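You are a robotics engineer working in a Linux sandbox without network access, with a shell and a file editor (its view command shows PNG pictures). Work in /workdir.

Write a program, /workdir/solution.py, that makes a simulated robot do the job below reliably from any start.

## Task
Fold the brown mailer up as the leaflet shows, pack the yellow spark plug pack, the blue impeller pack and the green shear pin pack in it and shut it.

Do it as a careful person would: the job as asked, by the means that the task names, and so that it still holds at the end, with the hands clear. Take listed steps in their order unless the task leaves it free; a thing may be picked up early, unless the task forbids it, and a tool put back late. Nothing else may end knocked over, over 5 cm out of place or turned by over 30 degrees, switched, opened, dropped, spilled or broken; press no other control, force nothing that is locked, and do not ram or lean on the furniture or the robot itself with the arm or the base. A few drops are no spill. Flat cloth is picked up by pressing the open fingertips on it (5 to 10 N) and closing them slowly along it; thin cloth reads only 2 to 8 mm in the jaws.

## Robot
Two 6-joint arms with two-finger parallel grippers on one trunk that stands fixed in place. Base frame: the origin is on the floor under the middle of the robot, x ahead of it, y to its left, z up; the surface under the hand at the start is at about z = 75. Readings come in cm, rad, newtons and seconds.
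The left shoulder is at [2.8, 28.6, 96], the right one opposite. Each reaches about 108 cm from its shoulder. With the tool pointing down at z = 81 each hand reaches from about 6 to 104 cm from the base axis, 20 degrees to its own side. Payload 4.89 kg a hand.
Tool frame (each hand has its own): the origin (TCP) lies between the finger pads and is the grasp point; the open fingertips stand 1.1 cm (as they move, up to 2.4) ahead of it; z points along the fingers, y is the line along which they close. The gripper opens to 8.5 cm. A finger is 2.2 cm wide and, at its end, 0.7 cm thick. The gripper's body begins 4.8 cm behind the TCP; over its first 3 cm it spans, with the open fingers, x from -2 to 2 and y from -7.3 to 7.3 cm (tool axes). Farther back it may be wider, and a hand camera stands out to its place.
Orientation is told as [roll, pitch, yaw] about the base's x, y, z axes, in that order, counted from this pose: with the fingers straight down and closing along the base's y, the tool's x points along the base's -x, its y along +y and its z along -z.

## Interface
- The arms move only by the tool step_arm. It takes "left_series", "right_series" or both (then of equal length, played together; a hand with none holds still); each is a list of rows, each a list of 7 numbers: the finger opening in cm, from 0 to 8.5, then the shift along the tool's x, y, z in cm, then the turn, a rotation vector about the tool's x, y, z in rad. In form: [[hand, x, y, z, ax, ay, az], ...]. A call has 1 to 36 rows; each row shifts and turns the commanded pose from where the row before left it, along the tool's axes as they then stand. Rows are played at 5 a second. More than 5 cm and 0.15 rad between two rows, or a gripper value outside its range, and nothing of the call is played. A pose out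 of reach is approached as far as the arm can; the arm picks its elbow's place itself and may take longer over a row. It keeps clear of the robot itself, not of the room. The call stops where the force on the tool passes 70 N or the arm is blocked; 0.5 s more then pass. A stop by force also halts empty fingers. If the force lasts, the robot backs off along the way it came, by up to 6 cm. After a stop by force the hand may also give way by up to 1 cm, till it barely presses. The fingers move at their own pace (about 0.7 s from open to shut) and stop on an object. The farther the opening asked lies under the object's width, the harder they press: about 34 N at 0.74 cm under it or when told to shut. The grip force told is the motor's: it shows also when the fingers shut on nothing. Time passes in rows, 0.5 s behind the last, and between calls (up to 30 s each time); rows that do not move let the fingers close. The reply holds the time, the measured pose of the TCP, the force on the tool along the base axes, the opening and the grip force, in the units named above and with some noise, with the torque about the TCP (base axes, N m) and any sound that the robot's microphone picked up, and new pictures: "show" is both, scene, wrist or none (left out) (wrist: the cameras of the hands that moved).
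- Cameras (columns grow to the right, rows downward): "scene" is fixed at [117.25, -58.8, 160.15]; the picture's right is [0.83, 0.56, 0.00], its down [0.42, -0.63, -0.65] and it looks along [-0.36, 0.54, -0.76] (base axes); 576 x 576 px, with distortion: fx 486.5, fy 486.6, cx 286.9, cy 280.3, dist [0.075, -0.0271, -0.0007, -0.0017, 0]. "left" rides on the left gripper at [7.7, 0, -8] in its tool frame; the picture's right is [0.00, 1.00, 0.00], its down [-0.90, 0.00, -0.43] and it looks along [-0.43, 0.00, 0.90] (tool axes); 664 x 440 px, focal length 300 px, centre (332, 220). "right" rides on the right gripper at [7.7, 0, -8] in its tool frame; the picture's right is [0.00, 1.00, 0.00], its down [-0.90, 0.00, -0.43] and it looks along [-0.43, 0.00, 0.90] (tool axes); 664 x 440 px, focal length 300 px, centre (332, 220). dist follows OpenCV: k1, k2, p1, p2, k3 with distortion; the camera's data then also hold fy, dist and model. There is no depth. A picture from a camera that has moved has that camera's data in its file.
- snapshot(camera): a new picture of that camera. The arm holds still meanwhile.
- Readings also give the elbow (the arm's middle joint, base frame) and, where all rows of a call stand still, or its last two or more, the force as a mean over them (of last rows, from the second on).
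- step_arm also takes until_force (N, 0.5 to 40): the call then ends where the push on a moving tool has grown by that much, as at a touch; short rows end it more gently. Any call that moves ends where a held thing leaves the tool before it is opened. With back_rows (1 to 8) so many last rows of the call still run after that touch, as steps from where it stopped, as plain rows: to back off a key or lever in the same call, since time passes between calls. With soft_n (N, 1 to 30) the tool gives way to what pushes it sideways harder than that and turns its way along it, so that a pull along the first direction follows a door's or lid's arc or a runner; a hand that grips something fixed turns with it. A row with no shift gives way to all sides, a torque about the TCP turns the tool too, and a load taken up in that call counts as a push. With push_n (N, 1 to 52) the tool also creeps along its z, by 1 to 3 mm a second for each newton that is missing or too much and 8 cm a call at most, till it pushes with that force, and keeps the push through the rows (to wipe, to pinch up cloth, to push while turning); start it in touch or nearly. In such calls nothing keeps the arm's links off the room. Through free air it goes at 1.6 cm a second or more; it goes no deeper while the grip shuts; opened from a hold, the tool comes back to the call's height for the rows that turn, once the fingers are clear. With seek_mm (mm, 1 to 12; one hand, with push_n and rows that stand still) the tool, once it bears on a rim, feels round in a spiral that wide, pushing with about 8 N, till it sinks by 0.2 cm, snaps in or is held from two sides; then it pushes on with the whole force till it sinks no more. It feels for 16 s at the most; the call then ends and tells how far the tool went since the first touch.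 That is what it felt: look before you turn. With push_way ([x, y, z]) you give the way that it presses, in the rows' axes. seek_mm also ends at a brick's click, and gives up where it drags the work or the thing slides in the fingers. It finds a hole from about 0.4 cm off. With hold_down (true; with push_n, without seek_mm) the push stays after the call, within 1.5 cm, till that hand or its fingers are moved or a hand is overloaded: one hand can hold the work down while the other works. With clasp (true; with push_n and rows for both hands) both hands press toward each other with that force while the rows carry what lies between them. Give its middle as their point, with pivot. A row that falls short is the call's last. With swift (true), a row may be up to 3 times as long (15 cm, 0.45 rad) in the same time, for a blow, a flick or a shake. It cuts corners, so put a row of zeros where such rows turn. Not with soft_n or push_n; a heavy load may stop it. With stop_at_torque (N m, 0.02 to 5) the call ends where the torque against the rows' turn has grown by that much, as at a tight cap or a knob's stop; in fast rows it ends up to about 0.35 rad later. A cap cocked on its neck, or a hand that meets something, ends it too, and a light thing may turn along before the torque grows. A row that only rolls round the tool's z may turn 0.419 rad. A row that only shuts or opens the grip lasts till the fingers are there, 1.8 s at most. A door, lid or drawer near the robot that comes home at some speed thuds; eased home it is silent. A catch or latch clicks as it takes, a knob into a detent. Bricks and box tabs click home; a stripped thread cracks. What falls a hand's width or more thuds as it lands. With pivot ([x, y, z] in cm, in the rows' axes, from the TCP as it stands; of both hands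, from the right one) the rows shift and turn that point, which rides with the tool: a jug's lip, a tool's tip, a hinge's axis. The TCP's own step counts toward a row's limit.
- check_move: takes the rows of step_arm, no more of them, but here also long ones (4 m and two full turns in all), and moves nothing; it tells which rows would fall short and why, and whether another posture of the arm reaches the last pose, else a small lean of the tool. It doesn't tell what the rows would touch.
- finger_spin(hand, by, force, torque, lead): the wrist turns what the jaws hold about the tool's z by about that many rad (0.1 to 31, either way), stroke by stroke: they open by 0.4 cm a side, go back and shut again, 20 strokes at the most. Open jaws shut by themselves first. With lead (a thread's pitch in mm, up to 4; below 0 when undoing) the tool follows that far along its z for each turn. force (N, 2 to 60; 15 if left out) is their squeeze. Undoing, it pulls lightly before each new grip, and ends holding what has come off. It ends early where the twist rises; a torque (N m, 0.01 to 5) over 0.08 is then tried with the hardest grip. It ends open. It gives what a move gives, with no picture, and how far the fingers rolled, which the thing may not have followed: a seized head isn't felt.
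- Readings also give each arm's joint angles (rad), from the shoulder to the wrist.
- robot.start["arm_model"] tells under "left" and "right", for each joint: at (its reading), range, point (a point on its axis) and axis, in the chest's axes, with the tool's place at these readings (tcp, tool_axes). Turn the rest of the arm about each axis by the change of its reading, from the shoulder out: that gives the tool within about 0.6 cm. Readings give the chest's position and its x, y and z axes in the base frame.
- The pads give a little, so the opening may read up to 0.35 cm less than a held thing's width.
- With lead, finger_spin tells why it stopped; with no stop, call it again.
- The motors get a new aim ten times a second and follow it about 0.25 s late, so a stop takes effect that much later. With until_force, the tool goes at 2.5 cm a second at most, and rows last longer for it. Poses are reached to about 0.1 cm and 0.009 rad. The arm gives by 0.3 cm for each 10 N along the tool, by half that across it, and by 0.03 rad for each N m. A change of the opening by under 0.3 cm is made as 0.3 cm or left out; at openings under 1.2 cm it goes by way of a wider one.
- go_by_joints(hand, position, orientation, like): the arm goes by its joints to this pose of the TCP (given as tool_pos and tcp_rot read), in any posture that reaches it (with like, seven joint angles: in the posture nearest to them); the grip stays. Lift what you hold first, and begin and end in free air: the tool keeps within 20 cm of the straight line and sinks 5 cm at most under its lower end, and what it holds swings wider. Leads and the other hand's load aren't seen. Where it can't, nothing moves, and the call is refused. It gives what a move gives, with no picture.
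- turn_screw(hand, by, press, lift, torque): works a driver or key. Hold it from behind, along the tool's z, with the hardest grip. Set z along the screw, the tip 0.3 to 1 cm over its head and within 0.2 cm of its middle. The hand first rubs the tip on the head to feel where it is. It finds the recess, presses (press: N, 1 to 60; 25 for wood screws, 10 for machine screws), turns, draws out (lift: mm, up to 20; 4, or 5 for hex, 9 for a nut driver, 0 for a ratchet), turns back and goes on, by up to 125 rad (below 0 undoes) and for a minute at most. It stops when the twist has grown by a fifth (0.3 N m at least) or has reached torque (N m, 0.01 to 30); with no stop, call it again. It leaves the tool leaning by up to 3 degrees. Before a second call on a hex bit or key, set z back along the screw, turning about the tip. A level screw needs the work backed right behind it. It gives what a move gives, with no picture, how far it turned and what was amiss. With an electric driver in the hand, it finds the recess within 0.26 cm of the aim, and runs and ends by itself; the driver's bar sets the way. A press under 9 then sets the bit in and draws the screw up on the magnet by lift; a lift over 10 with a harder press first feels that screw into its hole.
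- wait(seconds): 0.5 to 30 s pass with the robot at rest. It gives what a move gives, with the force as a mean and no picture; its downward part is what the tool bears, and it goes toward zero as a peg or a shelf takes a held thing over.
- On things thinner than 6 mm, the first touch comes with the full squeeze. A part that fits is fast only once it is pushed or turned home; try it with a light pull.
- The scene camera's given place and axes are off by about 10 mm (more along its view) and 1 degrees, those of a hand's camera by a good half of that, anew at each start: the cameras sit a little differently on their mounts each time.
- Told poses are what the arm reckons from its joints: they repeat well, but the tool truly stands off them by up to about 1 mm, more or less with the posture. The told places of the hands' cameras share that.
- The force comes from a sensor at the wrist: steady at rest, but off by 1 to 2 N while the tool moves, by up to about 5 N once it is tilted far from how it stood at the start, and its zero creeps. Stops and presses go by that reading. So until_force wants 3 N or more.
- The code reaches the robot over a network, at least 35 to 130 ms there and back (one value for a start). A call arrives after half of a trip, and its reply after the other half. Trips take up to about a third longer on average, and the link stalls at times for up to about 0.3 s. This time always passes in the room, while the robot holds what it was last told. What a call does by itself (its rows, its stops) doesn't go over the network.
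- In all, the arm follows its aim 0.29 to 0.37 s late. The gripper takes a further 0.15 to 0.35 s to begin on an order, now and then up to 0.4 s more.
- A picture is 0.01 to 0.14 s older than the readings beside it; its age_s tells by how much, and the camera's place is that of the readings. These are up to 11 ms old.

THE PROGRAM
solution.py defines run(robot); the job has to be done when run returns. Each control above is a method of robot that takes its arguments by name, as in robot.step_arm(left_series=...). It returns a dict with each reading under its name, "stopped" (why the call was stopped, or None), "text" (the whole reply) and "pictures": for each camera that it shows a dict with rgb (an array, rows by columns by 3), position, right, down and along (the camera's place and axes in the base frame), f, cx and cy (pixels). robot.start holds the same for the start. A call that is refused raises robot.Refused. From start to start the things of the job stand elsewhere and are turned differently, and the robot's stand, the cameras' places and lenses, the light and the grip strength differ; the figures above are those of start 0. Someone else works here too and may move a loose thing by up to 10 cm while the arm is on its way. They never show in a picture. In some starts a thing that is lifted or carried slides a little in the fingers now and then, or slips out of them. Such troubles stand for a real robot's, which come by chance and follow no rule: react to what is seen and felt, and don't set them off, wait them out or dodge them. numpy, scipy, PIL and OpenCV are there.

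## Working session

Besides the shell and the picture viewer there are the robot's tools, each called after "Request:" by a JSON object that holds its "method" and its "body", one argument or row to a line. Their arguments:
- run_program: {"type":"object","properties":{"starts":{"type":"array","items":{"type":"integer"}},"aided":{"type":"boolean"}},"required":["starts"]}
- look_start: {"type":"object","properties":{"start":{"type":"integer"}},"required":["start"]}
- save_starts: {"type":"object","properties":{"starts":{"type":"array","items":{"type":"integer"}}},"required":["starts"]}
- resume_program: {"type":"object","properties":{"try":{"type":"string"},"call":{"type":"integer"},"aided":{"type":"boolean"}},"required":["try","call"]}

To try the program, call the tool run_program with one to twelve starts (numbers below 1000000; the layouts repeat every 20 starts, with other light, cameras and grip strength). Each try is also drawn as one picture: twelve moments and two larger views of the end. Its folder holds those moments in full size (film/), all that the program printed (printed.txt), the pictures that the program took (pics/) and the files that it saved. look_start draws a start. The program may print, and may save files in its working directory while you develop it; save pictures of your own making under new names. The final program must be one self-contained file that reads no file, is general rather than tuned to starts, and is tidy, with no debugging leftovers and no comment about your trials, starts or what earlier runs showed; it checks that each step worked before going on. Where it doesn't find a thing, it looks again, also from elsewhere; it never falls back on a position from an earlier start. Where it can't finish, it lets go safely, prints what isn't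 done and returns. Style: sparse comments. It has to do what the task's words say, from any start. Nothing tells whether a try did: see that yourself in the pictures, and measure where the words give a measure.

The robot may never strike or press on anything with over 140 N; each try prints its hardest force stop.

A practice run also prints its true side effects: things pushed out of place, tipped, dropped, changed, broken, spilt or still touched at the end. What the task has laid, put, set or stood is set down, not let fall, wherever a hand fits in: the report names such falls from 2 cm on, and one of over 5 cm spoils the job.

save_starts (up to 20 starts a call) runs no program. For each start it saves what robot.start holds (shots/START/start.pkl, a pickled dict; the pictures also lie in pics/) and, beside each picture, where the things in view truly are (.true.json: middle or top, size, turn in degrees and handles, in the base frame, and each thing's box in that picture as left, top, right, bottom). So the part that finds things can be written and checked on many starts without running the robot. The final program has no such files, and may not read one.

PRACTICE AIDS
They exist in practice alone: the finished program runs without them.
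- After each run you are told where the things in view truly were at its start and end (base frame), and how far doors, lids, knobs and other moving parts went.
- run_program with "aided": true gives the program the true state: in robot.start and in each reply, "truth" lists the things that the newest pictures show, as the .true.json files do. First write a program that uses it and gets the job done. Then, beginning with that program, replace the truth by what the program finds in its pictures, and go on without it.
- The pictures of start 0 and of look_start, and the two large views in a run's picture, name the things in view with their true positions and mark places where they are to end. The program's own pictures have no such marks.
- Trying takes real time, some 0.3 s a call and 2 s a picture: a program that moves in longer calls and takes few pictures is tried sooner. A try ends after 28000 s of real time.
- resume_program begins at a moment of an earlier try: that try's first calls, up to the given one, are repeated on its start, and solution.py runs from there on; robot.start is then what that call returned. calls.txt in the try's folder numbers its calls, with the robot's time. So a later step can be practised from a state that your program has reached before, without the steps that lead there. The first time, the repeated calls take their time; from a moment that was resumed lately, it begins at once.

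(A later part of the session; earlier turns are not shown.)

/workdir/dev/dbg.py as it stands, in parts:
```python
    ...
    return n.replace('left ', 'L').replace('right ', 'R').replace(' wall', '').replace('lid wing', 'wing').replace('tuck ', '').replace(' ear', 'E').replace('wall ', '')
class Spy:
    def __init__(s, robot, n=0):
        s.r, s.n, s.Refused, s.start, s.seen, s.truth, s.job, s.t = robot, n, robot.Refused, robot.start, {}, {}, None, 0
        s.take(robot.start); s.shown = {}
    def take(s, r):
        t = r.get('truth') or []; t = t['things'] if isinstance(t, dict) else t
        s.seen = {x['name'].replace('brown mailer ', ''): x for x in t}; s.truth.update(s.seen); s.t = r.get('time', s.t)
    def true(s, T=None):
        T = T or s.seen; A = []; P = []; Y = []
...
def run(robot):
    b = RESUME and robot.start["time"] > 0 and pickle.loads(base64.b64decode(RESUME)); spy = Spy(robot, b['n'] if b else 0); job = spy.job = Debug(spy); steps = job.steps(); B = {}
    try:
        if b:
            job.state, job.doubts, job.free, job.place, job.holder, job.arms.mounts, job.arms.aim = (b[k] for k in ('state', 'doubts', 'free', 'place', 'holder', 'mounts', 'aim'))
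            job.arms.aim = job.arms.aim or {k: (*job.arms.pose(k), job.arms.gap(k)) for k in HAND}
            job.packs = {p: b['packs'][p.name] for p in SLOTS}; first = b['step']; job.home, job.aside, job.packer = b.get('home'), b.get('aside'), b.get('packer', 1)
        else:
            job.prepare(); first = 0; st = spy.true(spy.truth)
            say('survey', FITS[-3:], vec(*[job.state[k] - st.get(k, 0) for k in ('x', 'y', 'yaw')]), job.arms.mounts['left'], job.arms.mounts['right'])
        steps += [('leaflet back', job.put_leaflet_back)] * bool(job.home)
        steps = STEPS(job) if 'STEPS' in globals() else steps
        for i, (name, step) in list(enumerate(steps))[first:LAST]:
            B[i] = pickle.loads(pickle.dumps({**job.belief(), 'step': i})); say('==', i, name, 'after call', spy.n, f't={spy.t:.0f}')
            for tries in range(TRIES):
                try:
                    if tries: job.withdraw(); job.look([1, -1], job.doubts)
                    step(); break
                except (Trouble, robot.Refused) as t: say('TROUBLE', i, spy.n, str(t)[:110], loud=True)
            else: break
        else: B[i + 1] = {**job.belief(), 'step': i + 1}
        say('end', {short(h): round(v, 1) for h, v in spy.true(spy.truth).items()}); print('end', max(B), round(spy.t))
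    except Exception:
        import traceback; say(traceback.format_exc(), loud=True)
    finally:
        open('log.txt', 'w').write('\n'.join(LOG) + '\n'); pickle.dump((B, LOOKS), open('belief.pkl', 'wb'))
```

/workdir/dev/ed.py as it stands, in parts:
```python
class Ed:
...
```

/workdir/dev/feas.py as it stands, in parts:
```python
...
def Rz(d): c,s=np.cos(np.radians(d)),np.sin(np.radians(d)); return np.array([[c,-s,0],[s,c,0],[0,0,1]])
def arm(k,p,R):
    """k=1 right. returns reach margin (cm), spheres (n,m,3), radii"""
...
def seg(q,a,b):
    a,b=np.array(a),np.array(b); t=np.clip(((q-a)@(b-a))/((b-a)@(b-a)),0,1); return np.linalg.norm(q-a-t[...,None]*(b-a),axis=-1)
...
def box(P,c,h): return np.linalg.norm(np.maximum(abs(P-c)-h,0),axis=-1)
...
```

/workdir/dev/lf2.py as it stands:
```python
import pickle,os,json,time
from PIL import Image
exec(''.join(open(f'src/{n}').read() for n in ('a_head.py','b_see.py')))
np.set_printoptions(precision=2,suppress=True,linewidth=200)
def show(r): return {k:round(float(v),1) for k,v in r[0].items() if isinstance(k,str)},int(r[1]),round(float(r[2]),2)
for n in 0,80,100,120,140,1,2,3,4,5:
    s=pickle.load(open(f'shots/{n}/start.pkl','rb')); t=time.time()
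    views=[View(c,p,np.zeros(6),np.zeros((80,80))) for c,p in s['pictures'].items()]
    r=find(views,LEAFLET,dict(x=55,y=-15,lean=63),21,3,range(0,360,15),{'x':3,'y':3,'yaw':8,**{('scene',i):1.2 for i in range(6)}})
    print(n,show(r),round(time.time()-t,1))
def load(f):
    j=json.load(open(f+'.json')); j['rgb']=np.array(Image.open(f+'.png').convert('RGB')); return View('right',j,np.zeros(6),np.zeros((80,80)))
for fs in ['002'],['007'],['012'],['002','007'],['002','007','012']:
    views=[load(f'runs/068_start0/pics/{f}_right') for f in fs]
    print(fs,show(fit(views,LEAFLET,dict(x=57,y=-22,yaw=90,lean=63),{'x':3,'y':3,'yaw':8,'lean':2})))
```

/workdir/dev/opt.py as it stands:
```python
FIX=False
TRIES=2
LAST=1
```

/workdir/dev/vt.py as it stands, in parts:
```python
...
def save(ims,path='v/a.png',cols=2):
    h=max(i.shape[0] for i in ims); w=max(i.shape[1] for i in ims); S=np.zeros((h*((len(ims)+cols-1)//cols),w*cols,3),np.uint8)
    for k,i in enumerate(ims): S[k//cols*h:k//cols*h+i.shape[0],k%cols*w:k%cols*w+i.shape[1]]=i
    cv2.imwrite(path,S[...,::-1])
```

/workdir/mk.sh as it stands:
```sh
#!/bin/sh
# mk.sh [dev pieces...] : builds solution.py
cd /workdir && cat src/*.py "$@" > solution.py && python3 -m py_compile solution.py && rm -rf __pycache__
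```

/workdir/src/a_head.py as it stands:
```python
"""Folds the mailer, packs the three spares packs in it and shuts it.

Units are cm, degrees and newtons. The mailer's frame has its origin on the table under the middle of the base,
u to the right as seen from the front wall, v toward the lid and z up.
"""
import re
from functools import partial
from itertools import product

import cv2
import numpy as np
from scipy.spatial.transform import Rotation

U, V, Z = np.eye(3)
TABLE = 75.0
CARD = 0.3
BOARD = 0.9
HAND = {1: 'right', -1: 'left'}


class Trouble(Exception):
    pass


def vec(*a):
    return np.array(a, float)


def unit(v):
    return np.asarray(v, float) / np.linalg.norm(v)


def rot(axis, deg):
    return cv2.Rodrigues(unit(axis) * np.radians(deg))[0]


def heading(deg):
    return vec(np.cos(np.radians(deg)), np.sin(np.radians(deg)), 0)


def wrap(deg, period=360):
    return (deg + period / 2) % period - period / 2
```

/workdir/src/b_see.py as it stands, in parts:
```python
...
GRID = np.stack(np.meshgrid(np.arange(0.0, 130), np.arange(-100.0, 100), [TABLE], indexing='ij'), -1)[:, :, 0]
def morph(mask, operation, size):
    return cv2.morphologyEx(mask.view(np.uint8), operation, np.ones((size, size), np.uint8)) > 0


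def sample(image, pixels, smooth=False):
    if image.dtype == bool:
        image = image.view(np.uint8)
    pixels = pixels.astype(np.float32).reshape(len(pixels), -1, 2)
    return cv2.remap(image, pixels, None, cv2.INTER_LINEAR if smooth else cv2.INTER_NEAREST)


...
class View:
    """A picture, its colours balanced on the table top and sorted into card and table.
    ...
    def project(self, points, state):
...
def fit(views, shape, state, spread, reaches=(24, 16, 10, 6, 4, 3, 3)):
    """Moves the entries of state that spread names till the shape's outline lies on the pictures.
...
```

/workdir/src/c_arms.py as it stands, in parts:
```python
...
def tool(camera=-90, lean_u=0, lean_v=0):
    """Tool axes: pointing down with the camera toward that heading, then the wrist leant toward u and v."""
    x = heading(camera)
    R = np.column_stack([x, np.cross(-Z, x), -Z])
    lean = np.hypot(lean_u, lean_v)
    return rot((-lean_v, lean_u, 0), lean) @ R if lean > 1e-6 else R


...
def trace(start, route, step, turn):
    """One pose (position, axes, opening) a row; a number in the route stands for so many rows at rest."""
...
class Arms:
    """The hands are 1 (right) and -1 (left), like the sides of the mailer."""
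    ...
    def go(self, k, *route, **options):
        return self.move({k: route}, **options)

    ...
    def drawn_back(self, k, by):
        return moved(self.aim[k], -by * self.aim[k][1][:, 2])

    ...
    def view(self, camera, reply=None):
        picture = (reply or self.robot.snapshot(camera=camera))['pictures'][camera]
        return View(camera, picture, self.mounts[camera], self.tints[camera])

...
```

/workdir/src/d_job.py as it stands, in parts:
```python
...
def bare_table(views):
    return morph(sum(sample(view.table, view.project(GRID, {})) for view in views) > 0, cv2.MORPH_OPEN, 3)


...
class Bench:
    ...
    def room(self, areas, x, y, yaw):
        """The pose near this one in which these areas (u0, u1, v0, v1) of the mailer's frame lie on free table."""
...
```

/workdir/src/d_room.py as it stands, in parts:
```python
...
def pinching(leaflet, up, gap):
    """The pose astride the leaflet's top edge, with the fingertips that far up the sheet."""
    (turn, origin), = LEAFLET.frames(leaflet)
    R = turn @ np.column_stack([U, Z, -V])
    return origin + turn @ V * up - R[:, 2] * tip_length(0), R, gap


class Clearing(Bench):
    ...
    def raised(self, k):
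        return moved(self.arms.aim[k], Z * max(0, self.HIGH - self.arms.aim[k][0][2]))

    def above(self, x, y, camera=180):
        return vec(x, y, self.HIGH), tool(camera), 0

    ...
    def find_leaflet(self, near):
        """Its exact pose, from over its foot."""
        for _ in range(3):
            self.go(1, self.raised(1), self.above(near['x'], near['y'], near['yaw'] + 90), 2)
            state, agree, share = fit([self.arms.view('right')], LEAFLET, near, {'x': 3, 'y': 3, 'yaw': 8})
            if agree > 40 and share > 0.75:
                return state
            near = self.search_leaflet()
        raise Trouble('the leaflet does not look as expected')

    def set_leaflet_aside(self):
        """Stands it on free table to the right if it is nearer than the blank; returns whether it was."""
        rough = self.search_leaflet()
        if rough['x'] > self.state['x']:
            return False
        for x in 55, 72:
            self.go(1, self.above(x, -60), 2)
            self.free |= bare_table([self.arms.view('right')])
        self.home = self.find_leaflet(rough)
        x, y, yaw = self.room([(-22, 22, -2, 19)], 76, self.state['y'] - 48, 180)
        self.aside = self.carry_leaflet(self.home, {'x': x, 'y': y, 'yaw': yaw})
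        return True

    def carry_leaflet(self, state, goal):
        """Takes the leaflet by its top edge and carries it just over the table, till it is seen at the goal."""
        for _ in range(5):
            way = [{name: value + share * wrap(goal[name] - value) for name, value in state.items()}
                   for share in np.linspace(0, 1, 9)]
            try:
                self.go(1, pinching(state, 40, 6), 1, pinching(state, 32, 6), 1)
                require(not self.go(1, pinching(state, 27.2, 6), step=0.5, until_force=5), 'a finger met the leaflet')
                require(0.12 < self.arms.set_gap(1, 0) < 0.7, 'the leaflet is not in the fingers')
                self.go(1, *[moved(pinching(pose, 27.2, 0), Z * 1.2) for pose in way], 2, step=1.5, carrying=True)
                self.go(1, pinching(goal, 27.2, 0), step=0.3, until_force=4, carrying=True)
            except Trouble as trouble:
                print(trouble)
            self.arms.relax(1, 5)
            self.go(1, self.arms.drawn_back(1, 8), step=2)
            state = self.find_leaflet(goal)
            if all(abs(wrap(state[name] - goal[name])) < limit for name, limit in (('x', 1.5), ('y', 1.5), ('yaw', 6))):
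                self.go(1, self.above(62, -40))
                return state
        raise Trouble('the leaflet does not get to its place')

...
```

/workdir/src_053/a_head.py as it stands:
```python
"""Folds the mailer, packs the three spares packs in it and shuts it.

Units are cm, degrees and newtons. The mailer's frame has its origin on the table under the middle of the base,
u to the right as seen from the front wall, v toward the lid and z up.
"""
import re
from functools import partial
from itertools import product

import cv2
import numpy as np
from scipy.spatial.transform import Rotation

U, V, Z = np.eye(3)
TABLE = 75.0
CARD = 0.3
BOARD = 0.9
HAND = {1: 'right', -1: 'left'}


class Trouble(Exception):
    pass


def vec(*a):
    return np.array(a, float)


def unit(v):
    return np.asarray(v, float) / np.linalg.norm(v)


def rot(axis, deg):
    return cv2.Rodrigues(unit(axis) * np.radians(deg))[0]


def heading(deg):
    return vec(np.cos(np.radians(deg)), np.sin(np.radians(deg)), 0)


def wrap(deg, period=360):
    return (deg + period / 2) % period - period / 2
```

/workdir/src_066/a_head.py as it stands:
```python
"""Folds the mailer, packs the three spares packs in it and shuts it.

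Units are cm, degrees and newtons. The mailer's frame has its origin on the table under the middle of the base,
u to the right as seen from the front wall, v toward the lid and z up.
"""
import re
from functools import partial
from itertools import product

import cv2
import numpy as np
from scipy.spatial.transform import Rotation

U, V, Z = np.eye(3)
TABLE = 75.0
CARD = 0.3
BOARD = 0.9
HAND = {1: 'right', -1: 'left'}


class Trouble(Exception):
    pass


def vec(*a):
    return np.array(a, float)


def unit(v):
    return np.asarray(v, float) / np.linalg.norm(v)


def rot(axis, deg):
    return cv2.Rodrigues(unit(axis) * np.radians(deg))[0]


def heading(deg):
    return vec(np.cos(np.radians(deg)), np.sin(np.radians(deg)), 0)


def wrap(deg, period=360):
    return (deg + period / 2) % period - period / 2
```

Request:
{"method": "run_program", "body": {
  "starts": [0],
  "aided": true
}}

```text
start 0: the program ran to its end; ended at 34 s after 32 calls; force stops 0; side effects: none; picture: runs/070_start0/film.png
truly, at the start (base frame, cm): brown mailer middle [89.5, -18.2, 75.1], turned 90.0 degrees; yellow spark plug pack middle [76.0, 14.5, 77.1], turned 88.0 degrees; brown mailer inside top [89.1, -18.2, 75.3], turned 90.0 degrees; blue impeller pack middle [83.0, 14.3, 77.2], turned 88.0 degrees; green shear pin pack middle [91.0, 14.0, 76.9], turned 88.0 degrees; brown mailer left lid wing middle [71.0, -29.7, 75.1], turned to 0.0 degrees (shut 90.0, open 0.0); brown mailer lid middle [71.1, -18.2, 75.1], turned to -0.0 degrees (shut 90.0, open 0.0); brown mailer tuck flap middle [62.3, -18.2, 75.1], turned to -0.0 degrees (shut 90.0, open 0.0); mailer leaflet middle [45.4, -19.7, 88.3], turned 86.0 degrees; brown mailer left back ear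 middle [80.3, -30.9, 75.1], turned to 0.0 degrees (shut 90.0, open 0.0); brown mailer back wall middle [80.2, -18.2, 75.1], turned to -0.0 degrees (shut 90.0, open 0.0); brown mailer right lid wing middle [71.0, -6.6, 75.1], turned to 0.0 degrees (shut 90.0, open 0.0); brown mailer left outer wall middle [89.5, -31.7, 75.1], turned to 0.0 degrees (shut 90.0, open 0.0); brown mailer left wall top middle [89.5, -35.2, 75.1], turned to 0.0 degrees (shut 90.0, open 0.0); brown mailer right back ear middle [80.4, -5.5, 75.1], turned to 0.0 degrees (shut 90.0, open 0.0); brown mailer left inner wall middle [89.5, -38.6, 75.1], turned to 0.0 degrees (shut 90.0, open 0.0)
truly, at the end (base frame, cm): brown mailer middle [89.5, -18.2, 75.1], turned 90.0 degrees; yellow spark plug pack middle [76.0, 14.5, 77.1], turned 88.0 degrees; brown mailer inside top [89.1, -18.2, 75.3], turned 90.0 degrees; blue impeller pack middle [83.0, 14.3, 77.2], turned 88.0 degrees; green shear pin pack middle [91.0, 14.0, 76.9], turned 88.0 degrees; mailer leaflet middle [45.4, -19.7, 88.3], turned 86.0 degrees; brown mailer tuck flap middle [62.3, -18.2, 75.1], turned to -0.0 degrees (shut 90.0, open 0.0); used spark plug middle [69.0, 44.5, 79.4], turned 0.0 degrees; brown mailer lid middle [71.1, -18.2, 75.1], turned to -0.0 degrees (shut 90.0, open 0.0); used spark plug middle [72.6, 44.5, 79.4], turned 0.0 degrees; brown mailer left lid wing middle [71.0, -29.7, 75.1], turned to 0.0 degrees (shut 90.0, open 0.0); plug tester hood middle [48.2, 55.0, 87.7], turned to -0.0 degrees (shut 0.0, open 100.0); brown mailer right lid wing middle [71.0, -6.6, 75.1], turned to 0.0 degrees (shut 90.0, open 0.0); spark plug block middle [72.6, 44.5, 76.5], turned 0.0 degrees; spares board middle [84.5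, 14.2, 75.4], turned 88.0 degrees; brown mailer back wall middle [80.2, -18.2, 75.1], turned to -0.0 degrees (shut 90.0, open 0.0)
truly, parts that move: brown mailer left lid wing turns from 90 (shut) to 0 (open) degrees: 0 at the start, 0 to 0 on the way, 0 at the end; brown mailer lid turns from 90 (shut) to 0 (open) degrees: -0 at the start, -0 to -0 on the way, -0 at the end; brown mailer tuck flap turns from 90 (shut) to 0 (open) degrees: -0 at the start, -0 to -0 on the way, -0 at the end; brown mailer left back ear turns from 90 (shut) to 0 (open) degrees: 0 at the start, 0 to 0 on the way, 0 at the end; brown mailer back wall turns from 90 (shut) to 0 (open) degrees: -0 at the start, -0 to -0 on the way, -0 at the end; brown mailer right lid wing turns from 90 (shut) to 0 (open) degrees: 0 at the start, 0 to 0 on the way, 0 at the end; brown mailer left outer wall turns from 90 (shut) to 0 (open) degrees: 0 at the start, 0 to 0 on the way, 0 at the end; brown mailer left wall top turns from 90 (shut) to 0 (open) degrees: 0 at the start, 0 to 0 on the way, 0 at the end
Traceback (most recent call last):
  File "solution.py", line 1431, in run
    job.prepare(); first = 0; st = spy.true(spy.truth)
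    ~~~~~~~~~~~^^
  File "solution.py", line 745, in prepare
    if self.home or not self.set_leaflet_aside():
                        ~~~~~~~~~~~~~~~~~~~~~~^^
  File "solution.py", line 784, in set_leaflet_aside
    self.home = self.find_leaflet(rough)
                ~~~~~~~~~~~~~~~~~^^^^^^^
  File "solution.py", line 1414, in find_leaflet
    del FITS[:]; r = super().find_leaflet(near); t = self.robot.truth.get('mailer leaflet')
                     ~~~~~~~~~~~~~~~~~~~~^^^^^^
  File "solution.py", line 774, in find_leaflet
    raise Trouble('the leaflet does not look as expected')
<run_path>.Trouble: the leaflet does not look as expected
```

```bash
cd /workdir; grep -E "survey|leaflet r|leaflet [0-9]" runs/070_start0/log.txt | grep -v ">" | cut -c1-260; ls runs/070_start0/pics/*right.png | tr '\n' ' '; cd runs/070_start0; python3 -c "
from PIL import Image
import glob
fs=sorted(glob.glob('pics/*right.png'))[-7:][:3]; print(fs)
W=Image.new('RGB',(1328,880))
for i,m in enumerate(fs): W.paste(Image.open(m),((i%2)*664,(i//2)*440))
W.paste(Image.open(glob.glob('free*.png')[0]).resize((600,390)),(664,440))
W.resize((996,660)).save('/tmp/m.png')"
```

```text
   survey 9 [(232, 0.92), (241, 0.95), (231, 0.92), (240, 0.95), (241, 0.95)] {'x': 89.6, 'y': -18.3, 'yaw': 89.8} -1
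   leaflet rough 13 [(113, 0.87), (189, 0.96), (113, 0.87), (116, 0.89)] {'x': 55.2, 'y': -20.4, 'yaw': 86.2}
   leaflet rough 22 [(182, 0.86), (183, 0.86), (144, 0.8), (121, 0.9)] {'x': 55.2, 'y': -20.4, 'yaw': 86.3}
   leaflet rough 27 [(182, 0.85), (179, 0.85), (135, 0.87), (30, 0.44)] {'x': 55.2, 'y': -20.4, 'yaw': 86.3}
   leaflet rough 32 [(183, 0.86), (179, 0.85), (133, 0.84), (30, 0.43)] {'x': 55.2, 'y': -20.4, 'yaw': 86.3}
runs/070_start0/pics/000_right.png runs/070_start0/pics/002_right.png runs/070_start0/pics/006_right.png runs/070_start0/pics/009_right.png runs/070_start0/pics/015_right.png runs/070_start0/pics/017_right.png runs/070_start0/pics/020_right.png runs/070_start0/pics/022_right.png runs/070_start0/pics/025_right.png runs/070_start0/pics/027_right.png runs/070_start0/pics/030_right.png runs/070_start0/pics/032_right.png runs/070_start0/pics/035_right.png ['pics/020_right.png', 'pics/022_right.png', 'pics/025_right.png']
```

View /tmp/m.png

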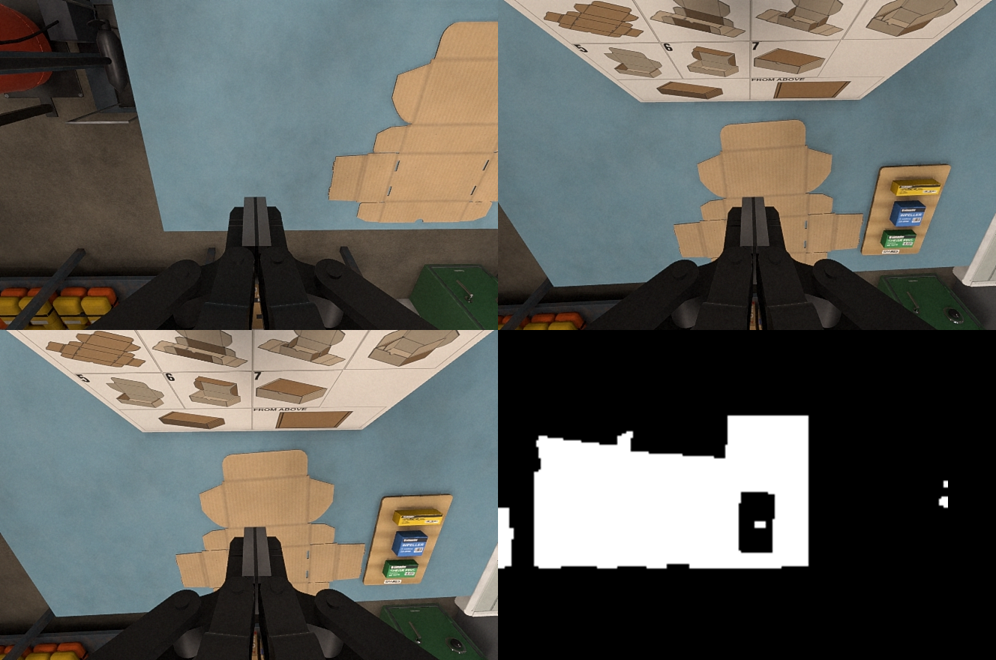

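```bash
cd /workdir; cat > dev/lf3.py <<'E'
import pickle,os,json,time,glob
from PIL import Image
exec(''.join(open(f'src/{n}').read() for n in ('a_head.py','b_see.py')))
np.set_printoptions(precision=2,suppress=True,linewidth=200)
def show(r): return {k:round(float(v),2) for k,v in r[0].items() if isinstance(k,str)},int(r[1]),round(float(r[2]),2)
def load(f):
    j=json.load(open(f+'.json')); j['rgb']=np.array(Image.open(f+'.png').convert('RGB')); return View(f.split('_')[-1],j,np.zeros(6),np.zeros((80,80)))
class L2(Leaflet):
    @staticmethod
    def frames(s): return [(rot(Z,s['yaw'])@rot(U,s['lean'])@np.diag([s['w']/42,s['h']/29.7,1]),vec(s['x'],s['y'],TABLE+s['z']))]
L=L2()
V_=[load(f[:-4]) for f in sorted(glob.glob('runs/070_start0/pics/*.png'))[:14]]
sp={'x':3,'y':3,'yaw':8,'lean':3,'w':1,'h':1,'z':0.2,**{(c,i):0.6 for c in('left','right') for i in range(6)},**{('scene',i):1.2 for i in range(6)}}
st=dict(x=55,y=-20.4,yaw=86,lean=63,w=42,h=29.7,z=0)
r=fit(V_,L,st,sp); print(show(r)); print([ (v.camera,show(fit([v],L,r[0],{'x':.01},[3]))[1:]) for v in V_])
v=load('runs/070_start0/pics/022_right')
for sp in {'x':3,'y':3,'yaw':8},{'x':3,'y':3,'yaw':8,'lean':3}: print(show(fit([v],L,st,sp)))
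E
python3 dev/lf3.py
```

```text
({'x': 55.24, 'y': -20.08, 'yaw': 86.18, 'lean': 59.63, 'w': 42.56, 'h': 29.7, 'z': 0.21}, 503, 0.95)
[('left', (24, 0.96)), ('right', (23, 1.0)), ('scene', (114, 0.93)), ('right', (9, 1.0)), ('left', (23, 1.0)), ('right', (33, 1.0)), ('left', (33, 0.89)), ('right', (17, 1.0)), ('left', (20, 1.0)), ('scene', (114, 0.93)), ('left', (18, 1.0)), ('right', (57, 0.97)), ('right', (23, 1.0)), ('right', (0, 0.0))]
({'x': 55.25, 'y': -19.91, 'yaw': 86.81, 'lean': 63.0, 'w': 42.0, 'h': 29.7, 'z': 0.0}, 51, 0.69)
({'x': 55.28, 'y': -20.04, 'yaw': 86.8, 'lean': 60.62, 'w': 42.0, 'h': 29.7, 'z': 0.0}, 74, 1.0)
```

```bash
cd /workdir; python3 - <<'E'
import sys; sys.path.insert(0,'dev')
from ed import Ed
e=Ed('b_see.py')
e("rot(U, 63), vec(state['x'], state['y'], TABLE))]","rot(U, 60), vec(state['x'], state['y'], TABLE + 0.3))]")
e=Ed('d_room.py')
e('''        for x in 55, 72:
            self.go(1, self.above(x, -60), 2)
            self.free |= bare_table([self.arms.view('right')])
''','')
e=Ed('d_job.py')
e('''def bare_table(views):
    return morph(sum(sample(view.table, view.project(GRID, {})) for view in views) > 0, cv2.MORPH_OPEN, 3)


''','')
e("        free = bare_table(views)\n","        free = morph(sum(sample(view.table, view.project(GRID, {})) for view in views) > 0, cv2.MORPH_OPEN, 3)\n")
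E
./mk.sh dev/dbg.py dev/opt.py; python3 dev/lf2.py | tail -15
```

```text
0 ({'x': 54.9, 'y': -20.3, 'lean': 63.0, 'yaw': 86.9}, 146, 0.9) 0.2
80 ({'x': 54.9, 'y': -19.8, 'lean': 63.0, 'yaw': 86.5}, 139, 0.87) 0.2
100 ({'x': 54.8, 'y': -20.6, 'lean': 63.0, 'yaw': 85.8}, 169, 0.9) 0.2
120 ({'x': 55.0, 'y': -20.5, 'lean': 63.0, 'yaw': 86.7}, 178, 1.0) 0.2
140 ({'x': 54.5, 'y': -20.6, 'lean': 63.0, 'yaw': 86.2}, 137, 1.0) 0.2
1 ({'x': 42.2, 'y': -16.0, 'lean': 63.0, 'yaw': 161.5}, 24, 0.65) 0.2
2 ({'x': 31.2, 'y': -42.5, 'lean': 63.0, 'yaw': 179.1}, 43, 0.9) 0.2
3 ({'x': 32.0, 'y': -33.7, 'lean': 63.0, 'yaw': 89.5}, 14, 0.67) 0.2
4 ({'x': 81.5, 'y': 7.6, 'lean': 63.0, 'yaw': 271.7}, 191, 0.99) 0.2
5 ({'x': 35.7, 'y': -35.4, 'lean': 63.0, 'yaw': 314.2}, 4, 0.29) 0.2
['002'] ({'x': 54.5, 'y': -21.9, 'yaw': 86.8, 'lean': 63.0}, 28, 0.82)
['007'] ({'x': 55.2, 'y': -20.1, 'yaw': 86.8, 'lean': 63.0}, 73, 1.0)
['012'] ({'x': 55.8, 'y': -19.6, 'yaw': 86.9, 'lean': 63.0}, 47, 1.0)
['002', '007'] ({'x': 55.2, 'y': -20.3, 'yaw': 86.3, 'lean': 63.0}, 74, 0.75)
['002', '007', '012'] ({'x': 55.3, 'y': -19.5, 'yaw': 87.8, 'lean': 63.0}, 99, 0.67)
```

Request:
{"method": "run_program", "body": {
  "starts": [0],
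  "aided": true
}}

```text
start 0: the program ran to its end; ended at 45 s after 23 calls; force stops 0; side effects: none; picture: runs/071_start0/film.png
truly, at the start (base frame, cm): brown mailer middle [89.5, -18.2, 75.1], turned 90.0 degrees; yellow spark plug pack middle [76.0, 14.5, 77.1], turned 88.0 degrees; brown mailer inside top [89.1, -18.2, 75.3], turned 90.0 degrees; blue impeller pack middle [83.0, 14.3, 77.2], turned 88.0 degrees; green shear pin pack middle [91.0, 14.0, 76.9], turned 88.0 degrees; brown mailer left lid wing middle [71.0, -29.7, 75.1], turned to 0.0 degrees (shut 90.0, open 0.0); brown mailer lid middle [71.1, -18.2, 75.1], turned to -0.0 degrees (shut 90.0, open 0.0); brown mailer tuck flap middle [62.3, -18.2, 75.1], turned to -0.0 degrees (shut 90.0, open 0.0); mailer leaflet middle [45.4, -19.7, 88.3], turned 86.0 degrees; brown mailer left back ear middle [80.3, -30.9, 75.1], turned to 0.0 degrees (shut 90.0, open 0.0); brown mailer back wall middle [80.2, -18.2, 75.1], turned to -0.0 degrees (shut 90.0, open 0.0); brown mailer right lid wing middle [71.0, -6.6, 75.1], turned to 0.0 degrees (shut 90.0, open 0.0); brown mailer left outer wall middle [89.5, -31.7, 75.1], turned to 0.0 degrees (shut 90.0, open 0.0); brown mailer left wall top middle [89.5, -35.2, 75.1], turned to 0.0 degrees (shut 90.0, open 0.0); brown mailer right back ear middle [80.4, -5.5, 75.1], turned to 0.0 degrees (shut 90.0, open 0.0); brown mailer left inner wall middle [89.5, -38.6, 75.1], turned to 0.0 degrees (shut 90.0, open 0.0)
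truly, at the end (base frame, cm): brown mailer middle [89.5, -18.2, 75.1], turned 90.0 degrees; yellow spark plug pack middle [76.0, 14.5, 77.1], turned 88.0 degrees; brown mailer inside top [89.1, -18.2, 75.3], turned 90.0 degrees; blue impeller pack middle [83.0, 14.3, 77.2], turned 88.0 degrees; green shear pin pack middle [91.0, 14.0, 76.9], turned 88.0 degrees; mailer leaflet middle [75.9, -71.8, 88.3], turned 180.0 degrees; used spark plug middle [69.0, 44.5, 79.4], turned 0.0 degrees; used spark plug middle [72.6, 44.5, 79.4], turned 0.0 degrees; plug tester hood middle [48.2, 55.0, 87.7], turned to -0.0 degrees (shut 0.0, open 100.0); spark plug block middle [72.6, 44.5, 76.5], turned 0.0 degrees; spares board middle [84.5, 14.2, 75.4], turned 88.0 degrees
truly, parts that move: brown mailer left lid wing turns from 90 (shut) to 0 (open) degrees: 0 at the start, 0 to 0 on the way, 0 at the end; brown mailer lid turns from 90 (shut) to 0 (open) degrees: -0 at the start, -0 to -0 on the way, -0 at the end; brown mailer tuck flap turns from 90 (shut) to 0 (open) degrees: -0 at the start, -0 to -0 on the way, -0 at the end; brown mailer left back ear turns from 90 (shut) to 0 (open) degrees: 0 at the start, 0 to 0 on the way, 0 at the end; brown mailer back wall turns from 90 (shut) to 0 (open) degrees: -0 at the start, -0 to -0 on the way, -0 at the end; brown mailer right lid wing turns from 90 (shut) to 0 (open) degrees: 0 at the start, 0 to 0 on the way, 0 at the end; brown mailer left outer wall turns from 90 (shut) to 0 (open) degrees: 0 at the start, 0 to 0 on the way, 0 at the end; brown mailer left wall top turns from 90 (shut) to 0 (open) degrees: 0 at the start, 0 to 0 on the way, 0 at the end
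Traceback (most recent call last):
  File "solution.py", line 1424, in run
    job.prepare(); first = 0; st = spy.true(spy.truth)
    ~~~~~~~~~~~^^
  File "solution.py", line 741, in prepare
    if self.home or not self.set_leaflet_aside():
                        ~~~~~~~~~~~~~~~~~~~~~~^^
  File "solution.py", line 779, in set_leaflet_aside
    self.aside = self.carry_leaflet(self.home, {'x': x, 'y': y, 'yaw': yaw})
                 ~~~~~~~~~~~~~~~~~~^^^^^^^^^^^^^^^^^^^^^^^^^^^^^^^^^^^^^^^^^
  File "solution.py", line 796, in carry_leaflet
    self.go(1, self.arms.drawn_back(1, 8), step=2)
    ~~~~~~~^^^^^^^^^^^^^^^^^^^^^^^^^^^^^^^^^^^^^^^
  File "solution.py", line 476, in go
    return self.move({k: route}, **options)
           ~~~~~~~~~^^^^^^^^^^^^^^^^^^^^^^^
  File "solution.py", line 459, in move
    raise Trouble(f'the {HAND[k]} hand does not reach')
<run_path>.Trouble: the right hand does not reach
```

```bash
cd /workdir; cat dev/feas.py | cut -c1-230 | head -50; grep -v check runs/071_start0/log.txt | cut -c1-170 | sed -n 12,32p
```

```text
"""Vectorised reach and clearance of the mock's recorded paths, moved to other places of layout 0."""
import sys,pickle,numpy as np,cv2
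np.set_printoptions(precision=1,suppress=True,linewidth=200)
def Rz(d): c,s=np.cos(np.radians(d)),np.sin(np.radians(d)); return np.array([[c,-s,0],[s,c,0],[0,0,1]])
def arm(k,p,R):
    """k=1 right. returns reach margin (cm), spheres (n,m,3), radii"""
    z=R[...,2]; W=p-24.2*z; B=np.array([6,-42.*k,96]); d=W-B; r=np.hypot(d[...,0],d[...,1])
    q1=np.arctan2(d[...,1],d[...,0])-k*np.arcsin(np.clip(13.3/r,-1,1)); f=np.stack([np.cos(q1),np.sin(q1),0*q1],-1); n=k*np.stack([-np.sin(q1),np.cos(q1),0*q1],-1)
    a=k*np.cross(n,z); sn=np.linalg.norm(a,axis=-1,keepdims=True); a=a/sn; P4=W+10*a; P3=P4-12.7*n
    h=((P3-B)*f).sum(-1); v=P3[...,2]-96; D=np.hypot(h,v); margin=np.minimum(81.5-D,D-15.5)
    al=np.arctan2(v,h)+np.arccos(np.clip((42.5**2+D**2-39.2**2)/(2*42.5*D),-1,1)); E=B+42.5*(np.cos(al)[...,None]*f+np.sin(al)[...,None]*np.array([0,0,1]))+0.7*n
    S=[(E+(P3-E)*t,4.6) for t in np.linspace(0,1,8)]+[(P3-1.5*n,4.6),((P3+P4)/2,4.6),(P4,4.6),(P4+2*a,4.6),(W,4.6),(W-2*z,4.6),(W+5*z,4.3),(W+10*z,4.2),(p-10*z,3.9)]
    S+=[(B+13.8*n+(E+13.1*n-B-13.8*n)*t,6) for t in (.4,.6,.8,1)]
    S+=[(p-7*z+s*4.3*R[...,1],2.2) for s in(1,-1)]+[(p-3*z+s*2.5*R[...,1],1.5) for s in(1,-1)]+[(p+1.3*z,1.1),(p-9.5*z+8*R[...,0],3)]
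    return margin,np.stack([s for s,_ in S],-2),np.array([r for _,r in S])
def seg(q,a,b):
    a,b=np.array(a),np.array(b); t=np.clip(((q-a)@(b-a))/((b-a)@(b-a)),0,1); return np.linalg.norm(q-a-t[...,None]*(b-a),axis=-1)
def leaflet(P):
    L=(P-(45.4,-19.7,75))@Rz(-4); q=L[...,[0,2]]
    d=np.minimum(seg(q,(9.65,0),(-4,26.5)),seg(q,(-9.65,0),(-4,26.5)))
    ins=(q[...,1]<(9.65-q[...,0])*26.5/13.65)&(q[...,1]<(q[...,0]+9.65)*26.5/5.65)
    e=np.maximum(abs(L[...,1])-21,0); return np.where(ins,np.where(e>0,e,-np.minimum(d,21-abs(L[...,1]))),np.hypot(d,e))
def box(P,c,h): return np.linalg.norm(np.maximum(abs(P-c)-h,0),axis=-1)
def clear(S,r,packs=True):
    d=np.min([leaflet(S),box(S,(50,54,78),(12,10,4)),box(S,(46,52,88),(8,8,8)),box(S,(71.5,42,79),(5.4,1.8,4.5)),box(S,(28,80,85),(2,44,12))],0)
    d=np.minimum(d,box(S,(84,14.2,75),(13,7.5,.9)))
    if packs: d=np.minimum(d,box(S,(84,14.2,76),(10,4.5,2.5)))
    return (d-r).min(-1)
def steps(n=3):
    out={}; seen=0
    for w,paths,st,_ in pickle.load(open(f'/tmp/mock{n}.pkl','rb')):
        if 'slide' in w or 'survey' in w: continue
        name=w.split(':')[0]
        if name=='ears': name+='R' if st['right back ear']<80 or (out.get('earsL') is None and 'right' in paths and 'grip' not in w) else 'L'
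        if name=='side_wall': name+='L' if st['left inner wall']<80 or (out.get('side_wallR') is None and 'left' in paths and 'grip' not in w) else 'R'
        A=Rz(st['yaw']); o=np.array([st['x'],st['y'],0])
        for h,path in paths.items():
            for p,R,g in path[::2]+path[-1:]: out.setdefault(name,[]).append((w,1 if h=='right' else -1,(p-o)@A,A.T@R))
    return out
def test(poses,x,y,yaw,packs=True,detail=False):
    A=Rz(yaw); res=[]
    for k in(1,-1):
        q=[t for t in poses if t[1]==k]
        if not q: res+=[(99,''),(99,'')]; continue
        p=np.array([t[2] for t in q])@A.T+(x,y,0); R=A@np.array([t[3] for t in q]); m,S,r=arm(k,p,R); c=clear(S,r,packs)
        res+=[(round(m.min(),1),q[m.argmin()][0]),(round(c.min(),1),q[c.argmin()][0])]
    return res if detail else np.array([a for a,_ in res])

def mirror(poses):
    M=np.diag([-1.,1,1]); return [(w,-k,M@p,M@R@np.diag([1.,-1,1])) for w,k,p,R in poses]
16 24s prepare>set_leaflet_aside>carry_leaflet R[-1.26 50.61 28.45]F[-1 1 1]g5.97 | 
17 27s prepare>set_leaflet_aside>carry_leaflet R[-1.42 48.15 24.35]F[-1 1 2]g5.97 | 
18 29s prepare>set_leaflet_aside>carry_leaflet>set_gap R[-1.44 47.9 23.87]F[-1 1 2]g0.27 | 
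19 37s prepare>set_leaflet_aside>carry_leaflet R[-44.76 24.83 24.97]F[ 0 0 -3]g0.27 | 
20 41s prepare>set_leaflet_aside>carry_leaflet R[-57.34 13.33 25.01]F[ 1 0 -3]g0.27 | 
21 42s prepare>set_leaflet_aside>carry_leaflet R[-57.36 13.35 23.83]F[ 1 0 -2]g0.27 | 
22 44s prepare>set_leaflet_aside>carry_leaflet>relax R[-57.57 13.31 24.13]F[1 0 0]g5.04 | 
23 45s prepare>set_leaflet_aside>carry_leaflet R[-59.33 13.36 27.1 ]F[ 1 -1 0]g5.04 |  right hand out of reach, approached as far as the arm can: row 2 (row 2: joint 3 at
Traceback (most recent call last):
  File "solution.py", line 1424, in run
    job.prepare(); first = 0; st = spy.true(spy.truth)
    ~~~~~~~~~~~^^
  File "solution.py", line 741, in prepare
    if self.home or not self.set_leaflet_aside():
                        ~~~~~~~~~~~~~~~~~~~~~~^^
  File "solution.py", line 779, in set_leaflet_aside
    self.aside = self.carry_leaflet(self.home, {'x': x, 'y': y, 'yaw': yaw})
                 ~~~~~~~~~~~~~~~~~~^^^^^^^^^^^^^^^^^^^^^^^^^^^^^^^^^^^^^^^^^
  File "solution.py", line 796, in carry_leaflet
    self.go(1, self.arms.drawn_back(1, 8), step=2)
    ~~~~~~~^^^^^^^^^^^^^^^^^^^^^^^^^^^^^^^^^^^^^^^
```

```bash
cd /workdir; python3 - <<'E'
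import sys; sys.path.insert(0,'dev')
from ed import Ed
e=Ed('d_room.py')
e("self.room([(-22, 22, -2, 19)], 76,","self.room([(-22, 22, -2, 18)], 69,")
e("self.go(1, pinching(state, 40, 6), 1, pinching(state, 32, 6), 1)","self.go(1, pinching(state, 36, 6), 1, pinching(state, 32, 6), 1)")
e("self.go(1, self.arms.drawn_back(1, 8), step=2)","self.go(1, self.arms.drawn_back(1, 6), step=2)")
e("            self.go(1, self.raised(1), self.above(near['x'], near['y'], near['yaw'] + 90), 2)","            self.go(1, self.above(near['x'], near['y'], near['yaw'] + 90), 2)")
d=open('dev/dbg.py').read()
d=d.replace("class Spy:","""PATHS = []; _move = Arms.move
def move(self, routes, step=4.0, turn=0.14, *a, **k):
    w = '>'.join(f.function for f in inspect.stack(0)[::-1] if f.function not in ('run', 'attempt', 'go', 'move', '<module>', 'both') and f.filename == __file__)
    for h, r in routes.items(): PATHS.append((self.robot.n + 1, w, h, trace(self.aim[h], r, step, turn)))
    return _move(self, routes, step, turn, *a, **k)
Arms.move = move
class Spy:""")
d=d.replace("pickle.dump((B, LOOKS), open('belief.pkl', 'wb'))","pickle.dump((B, LOOKS), open('belief.pkl', 'wb')); pickle.dump(PATHS, open('paths.pkl', 'wb'))")
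open('dev/dbg.py','w').write(d)
E
cat > dev/clr.py <<'E'
import sys,glob
sys.path.insert(0,'dev'); from feas import *
import feas
def sheet(P,x,y,yaw):
    L=(P-(x,y,75))@Rz(yaw); q=L[...,1:]; d=np.minimum(seg(q,(0,0),(14.9,26.3)),seg(q,(0,0),(19.3,0))); return np.hypot(d,np.maximum(abs(L[...,0])-21,0))
x,y=map(float,sys.argv[2:4]); lim=float(sys.argv[4]) if len(sys.argv)>4 else 7; moved=False
for n,w,k,path in pickle.load(open(glob.glob(f'runs/{sys.argv[1]}*')[0]+'/paths.pkl','rb')):
    if 'carry' in w: moved=True
    if not path: continue
    m,S,r=arm(k,np.array([p[0] for p in path]),np.array([p[1] for p in path]))
    c=(sheet(S,*((x,y,180) if moved or 'prepare' not in w else (55.2,-20.2,86)))-r).min() if 'carry' not in w else 99
    o=np.min([box(S,(50,54,78),(12,10,4)),box(S,(46,52,88),(8,8,8)),box(S,(71.5,42,79),(5.4,1.8,4.5)),box(S,(28,80,85),(2,44,12))],0); o=(o-r).min()
    if min(m.min()*2,c,o)<lim: print(n,w[-40:],'R' if k>0 else 'L','reach %.1f leaflet %.1f counter %.1f'%(m.min(),c,o))
E
python3 - <<'E'
import sys; sys.path.insert(0,'/workdir/dev'); from feas import arm
exec(''.join(open(f'/workdir/src/{n}').read() for n in ('a_head.py','b_see.py','c_arms.py','d_job.py','d_room.py')))
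for x in 76,72,69,66:
  print(x,[round(float(arm(1,*pinching(dict(x=x,y=-63,yaw=180),b,0)[:2])[0]),1) for b in (27,33,36,40)], arm(1,vec(x,-63,112),tool(270))[0])
E
./mk.sh dev/dbg.py dev/opt.py
```

```text
76 [1.5, -2.2, -4.2, -6.9] 7.723884929542194
72 [4.5, 0.6, -1.4, -4.2] 10.954112953431931
69 [6.6, 2.7, 0.6, -2.2] 13.324469889387771
66 [8.8, 4.7, 2.6, -0.3] 15.644774825892497
```

```bash
cd /workdir; sed -i 's/self.room(\[(-22, 22, -2, 18)\], 69,/self.room([(-22, 22, -2, 18)], 66,/; s/pinching(state, 36, 6), 1, pinching(state, 32, 6)/pinching(state, 35, 6), 1, pinching(state, 31.5, 6)/' src/d_room.py; ./mk.sh dev/dbg.py dev/opt.py
```

```text
(no output)
```

Request:
{"method": "run_program", "body": {
  "starts": [0],
  "aided": true
}}

```text
start 0: the program ran to its end; ended at 275 s after 135 calls; force stops 0; side effects: none; picture: runs/072_start0/film.png
truly, at the start (base frame, cm): brown mailer middle [89.5, -18.2, 75.1], turned 90.0 degrees; yellow spark plug pack middle [76.0, 14.5, 77.1], turned 88.0 degrees; brown mailer inside top [89.1, -18.2, 75.3], turned 90.0 degrees; blue impeller pack middle [83.0, 14.3, 77.2], turned 88.0 degrees; green shear pin pack middle [91.0, 14.0, 76.9], turned 88.0 degrees; brown mailer left lid wing middle [71.0, -29.7, 75.1], turned to 0.0 degrees (shut 90.0, open 0.0); brown mailer lid middle [71.1, -18.2, 75.1], turned to -0.0 degrees (shut 90.0, open 0.0); brown mailer tuck flap middle [62.3, -18.2, 75.1], turned to -0.0 degrees (shut 90.0, open 0.0); mailer leaflet middle [45.4, -19.7, 88.3], turned 86.0 degrees; brown mailer left back ear middle [80.3, -30.9, 75.1], turned to 0.0 degrees (shut 90.0, open 0.0); brown mailer back wall middle [80.2, -18.2, 75.1], turned to -0.0 degrees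 (shut 90.0, open 0.0); brown mailer right lid wing middle [71.0, -6.6, 75.1], turned to 0.0 degrees (shut 90.0, open 0.0); brown mailer left outer wall middle [89.5, -31.7, 75.1], turned to 0.0 degrees (shut 90.0, open 0.0); brown mailer left wall top middle [89.5, -35.2, 75.1], turned to 0.0 degrees (shut 90.0, open 0.0); brown mailer right back ear middle [80.4, -5.5, 75.1], turned to 0.0 degrees (shut 90.0, open 0.0); brown mailer left inner wall middle [89.5, -38.6, 75.1], turned to 0.0 degrees (shut 90.0, open 0.0)
truly, at the end (base frame, cm): brown mailer middle [63.2, -29.9, 75.1], turned 75.0 degrees; yellow spark plug pack middle [76.0, 14.5, 77.1], turned 88.0 degrees; brown mailer inside top [62.8, -29.8, 75.3], turned 75.0 degrees; blue impeller pack middle [83.0, 14.3, 77.2], turned 88.0 degrees; green shear pin pack middle [91.0, 14.0, 76.9], turned 88.0 degrees; brown mailer left inner wall middle [58.0, -49.7, 75.2], turned to -0.0 degrees (shut 90.0, open 0.0); brown mailer left wall top middle [58.8, -46.4, 75.2], turned to -0.0 degrees (shut 90.0, open 0.0); brown mailer left outer wall middle [59.7, -43.0, 75.2], turned to 0.1 degrees (shut 90.0, open 0.0); mailer leaflet middle [70.9, -71.8, 88.3], turned -180.0 degrees; brown mailer left front ear middle [68.8, -44.6, 75.2], turned to 0.2 degrees (shut 90.0, open 0.0); brown mailer left back ear middle [51.1, -39.9, 75.2], turned to 0.1 degrees (shut 90.0, open 0.0); brown mailer left lid wing middle [42.3, -36.3, 75.2], turned to 0.4 degrees (shut 90.0, open 0.0); spares board middle [84.5, 14.2, 75.4], turned 88.0 degrees; brown mailer front wall middle [72.2, -32.3, 75.2], turned to 0.2 degrees (shut 90.0, open 0.0); brown mailer back wall middle [54.2, -27.5, 75.1], turned to -0.0 degrees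 (shut 90.0, open 0.0); brown mailer right inner wall middle [68.4, -10.2, 75.2], turned to 0.0 degrees (shut 90.0, open 0.0)
truly, parts that move: brown mailer left lid wing turns from 90 (shut) to 0 (open) degrees: 0 at the start, 0 to 0.4 on the way, 0.4 at the end; brown mailer lid turns from 90 (shut) to 0 (open) degrees: -0 at the start, -0 to -0 on the way, 0 at the end; brown mailer tuck flap turns from 90 (shut) to 0 (open) degrees: -0 at the start, -0 to 0.1 on the way, 0.1 at the end; brown mailer left back ear turns from 90 (shut) to 0 (open) degrees: 0 at the start, 0 to 0.1 on the way, 0.1 at the end; brown mailer back wall turns from 90 (shut) to 0 (open) degrees: -0 at the start, -0 to -0 on the way, -0 at the end; brown mailer right lid wing turns from 90 (shut) to 0 (open) degrees: 0 at the start, 0 to 0.4 on the way, 0.4 at the end; brown mailer left outer wall turns from 90 (shut) to 0 (open) degrees: 0 at the start, 0 to 0.1 on the way, 0.1 at the end; brown mailer left wall top turns from 90 (shut) to 0 (open) degrees: 0 at the start, 0 to 0 on the way, -0 at the end
Traceback (most recent call last):
  File "solution.py", line 1430, in run
    job.prepare(); first = 0; st = spy.true(spy.truth)
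    ~~~~~~~~~~~^^
  File "solution.py", line 743, in prepare
    raise Trouble('the flat mailer does not come round')
<run_path>.Trouble: the flat mailer does not come round
```

```bash
cd /workdir; grep -v check runs/072_start0/log.txt | cut -c1-190 | sed -n '19,50p'; python3 dev/clr.py 072 70.9 -62.2 | head -20
```

```text
23 46s prepare>set_leaflet_aside>carry_leaflet R[-60.48 18.26 29.14]F[ 1 0 -1]g5.04 | 
24 49s prepare>set_leaflet_aside>carry_leaflet>find_leaflet>find_leaflet R[-43.7  18.45 34.53]F[0 0 0]g0.00 | 
   leaflet 25 [(69, 1.0)] {'x': 71.0, 'y': -62.2, 'yaw': 180.2} ([70.9, -71.8, 88.3], -180.0, 0)
26 52s prepare>set_leaflet_aside>carry_leaflet R[-21.75 27.45 34.58]F[0 0 0]g0.00 | 
30 57s prepare>survey>survey>calibrate R[17.04 -2.9 25. ]F[0 0 0]g0.00 L[-16.92 -3.01 24.99]F[-1 0 0]g0.00 | 
33 60s prepare>survey>survey>calibrate R[16.04 4.08 22.01]F[0 0 0]g0.00 L[-15.97  3.96 21.98]F[-1 0 1]g0.00 | 
36 64s prepare>survey>survey>calibrate R[24.01 -1.9 14. ]F[-1 1 0]g0.00 L[-23.98 -2.02 13.98]F[0 0 1]g0.00 | 
   spot 38 green [(5, 0.17), (4, 0.8), (5, 0.83), (14, 0.47), (15, 0.54)] None ('true', array([32.34, -1.31,  1.9 ]), -2, 0)
   spot 38 yello [(275, 0.93), (277, 0.92), (274, 0.93), (19, 0.53), (274, 0.92)] [ 0.22 -0.11  0.01 -0.39] ('true', array([32.79, 13.7 ,  2.1 ]), -2, 0)
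   spot 38 blue  [(217, 0.94), (227, 0.98), (163, 0.65), (172, 0.7), (159, 0.69)] [ 0.68 -0.04 -0.6   3.56] ('true', array([32.61,  6.69,  2.2 ]), -2, 0)
   survey 38 [(217, 0.94), (227, 0.98), (163, 0.65), (172, 0.7), (159, 0.69)] {'x': 89.6, 'y': -18.3, 'yaw': 89.8} -1
39 70s prepare R[-18.11 27.41 34.67]F[0 0 0]g0.00 L[41.94 27.65 34.56]F[ 0 -1 1]g0.00 | 
40 74s prepare>bring_round R[-0.  4.87 34.72]F[0 0 0]g0.00 | 
41 77s prepare>bring_round>press R[0.03 4.92 0.55]F[0 0 0]g8.49 | 
42 78s prepare>bring_round>press R[0.03 4.88 0.3 ]F[-1 0 4]g8.50 | 
43 80s prepare>bring_round>press R[0.03 4.89 0.28]F[ 0 1 11]g8.50 | 
44 88s prepare>bring_round R[-1.6 30.43 -0. ]F[0 0 8]g8.50 | x=73.9 y=-20.6 yaw=83.1 
45 93s prepare>bring_round R[-1.57 30.48 -0.07]F[1 0 6]g8.50 | 
46 95s prepare>bring_round>lift_off R[-1.62 30.55 6.53]F[0 0 0]g8.49 | stopped in row 4 (right hand): the held thing left the tool; the commanded pose is now the measured one
47 96s prepare>bring_round>lift_off R[-1.79 30.61 9.57]F[0 0 0]g8.49 | 
48 100s prepare>bring_round R[-21.78 30.58 34.63]F[0 0 0]g0.00 | 
52 104s prepare>survey>survey>calibrate R[17.01 -2.98 25.04]F[0 0 0]g0.00 L[-17.01 -3.1  24.98]F[-1 0 0]g0.00 | 
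55 108s prepare>survey>survey>calibrate R[16.  3.98 22.03]F[0 0 0]g0.00 L[-16.03  3.87 21.98]F[0 0 0]g0.00 | 
58 112s prepare>survey>survey>calibrate R[24.02 -2.  14.08]F[-1 1 0]g0.00 L[-24.02 -2.1  14.01]F[0 0 1]g0.00 | 
   spot 60 green [(0, 0.0), (0, 0.0), (0, 0.0), (0, 0.0), (0, 0.0)] None ('true', array([ 36.51, -12.76,   1.9 ]), 5, 0)
   spot 60 yello [(262, 0.93), (259, 0.92), (263, 0.92), (23, 0.45), (262, 0.93)] [ 0.18 -0.18  0.04 -0.63] ('true', array([35.21,  2.2 ,  2.1 ]), 5, 0)
   spot 60 blue  [(227, 0.96), (229, 0.96), (224, 0.96), (225, 0.94), (151, 0.63)] [ 0.75 -0.26 -0.66 -0.43] ('true', array([35.85, -4.78,  2.2 ]), 5, 0)
   survey 60 [(227, 0.96), (229, 0.96), (224, 0.96), (225, 0.94), (151, 0.63)] {'x': 74.0, 'y': -20.7, 'yaw': 83.1} -1
61 118s prepare R[-19.31  9.75 34.6 ]F[0 0 0]g0.00 L[40.32 16.93 34.6 ]F[-1 0 0]g0.00 | 
62 121s prepare>bring_round R[-0.01 5.  34.62]F[0 0 0]g0.00 | 
63 124s prepare>bring_round>press R[0.03 4.95 0.51]F[0 0 0]g8.50 | 
64 125s prepare>bring_round>press R[0.03 4.98 0.28]F[-1 0 4]g8.50 | 
23 prepare>set_leaflet_aside>carry_leaflet R reach 1.7 leaflet 99.0 counter 72.1
24 >carry_leaflet>find_leaflet>find_leaflet R reach 2.1 leaflet 99.0 counter 65.1
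40 prepare>bring_round R reach -0.1 leaflet 39.6 counter 56.8
41 prepare>bring_round>press R reach 1.7 leaflet 32.9 counter 55.2
55 prepare>survey>survey>calibrate L reach 3.2 leaflet 60.6 counter 14.3
101 prepare>survey>survey>calibrate R reach 22.1 leaflet 5.9 counter 62.6
123 prepare>survey>survey>calibrate R reach 22.5 leaflet 4.3 counter 62.8
```

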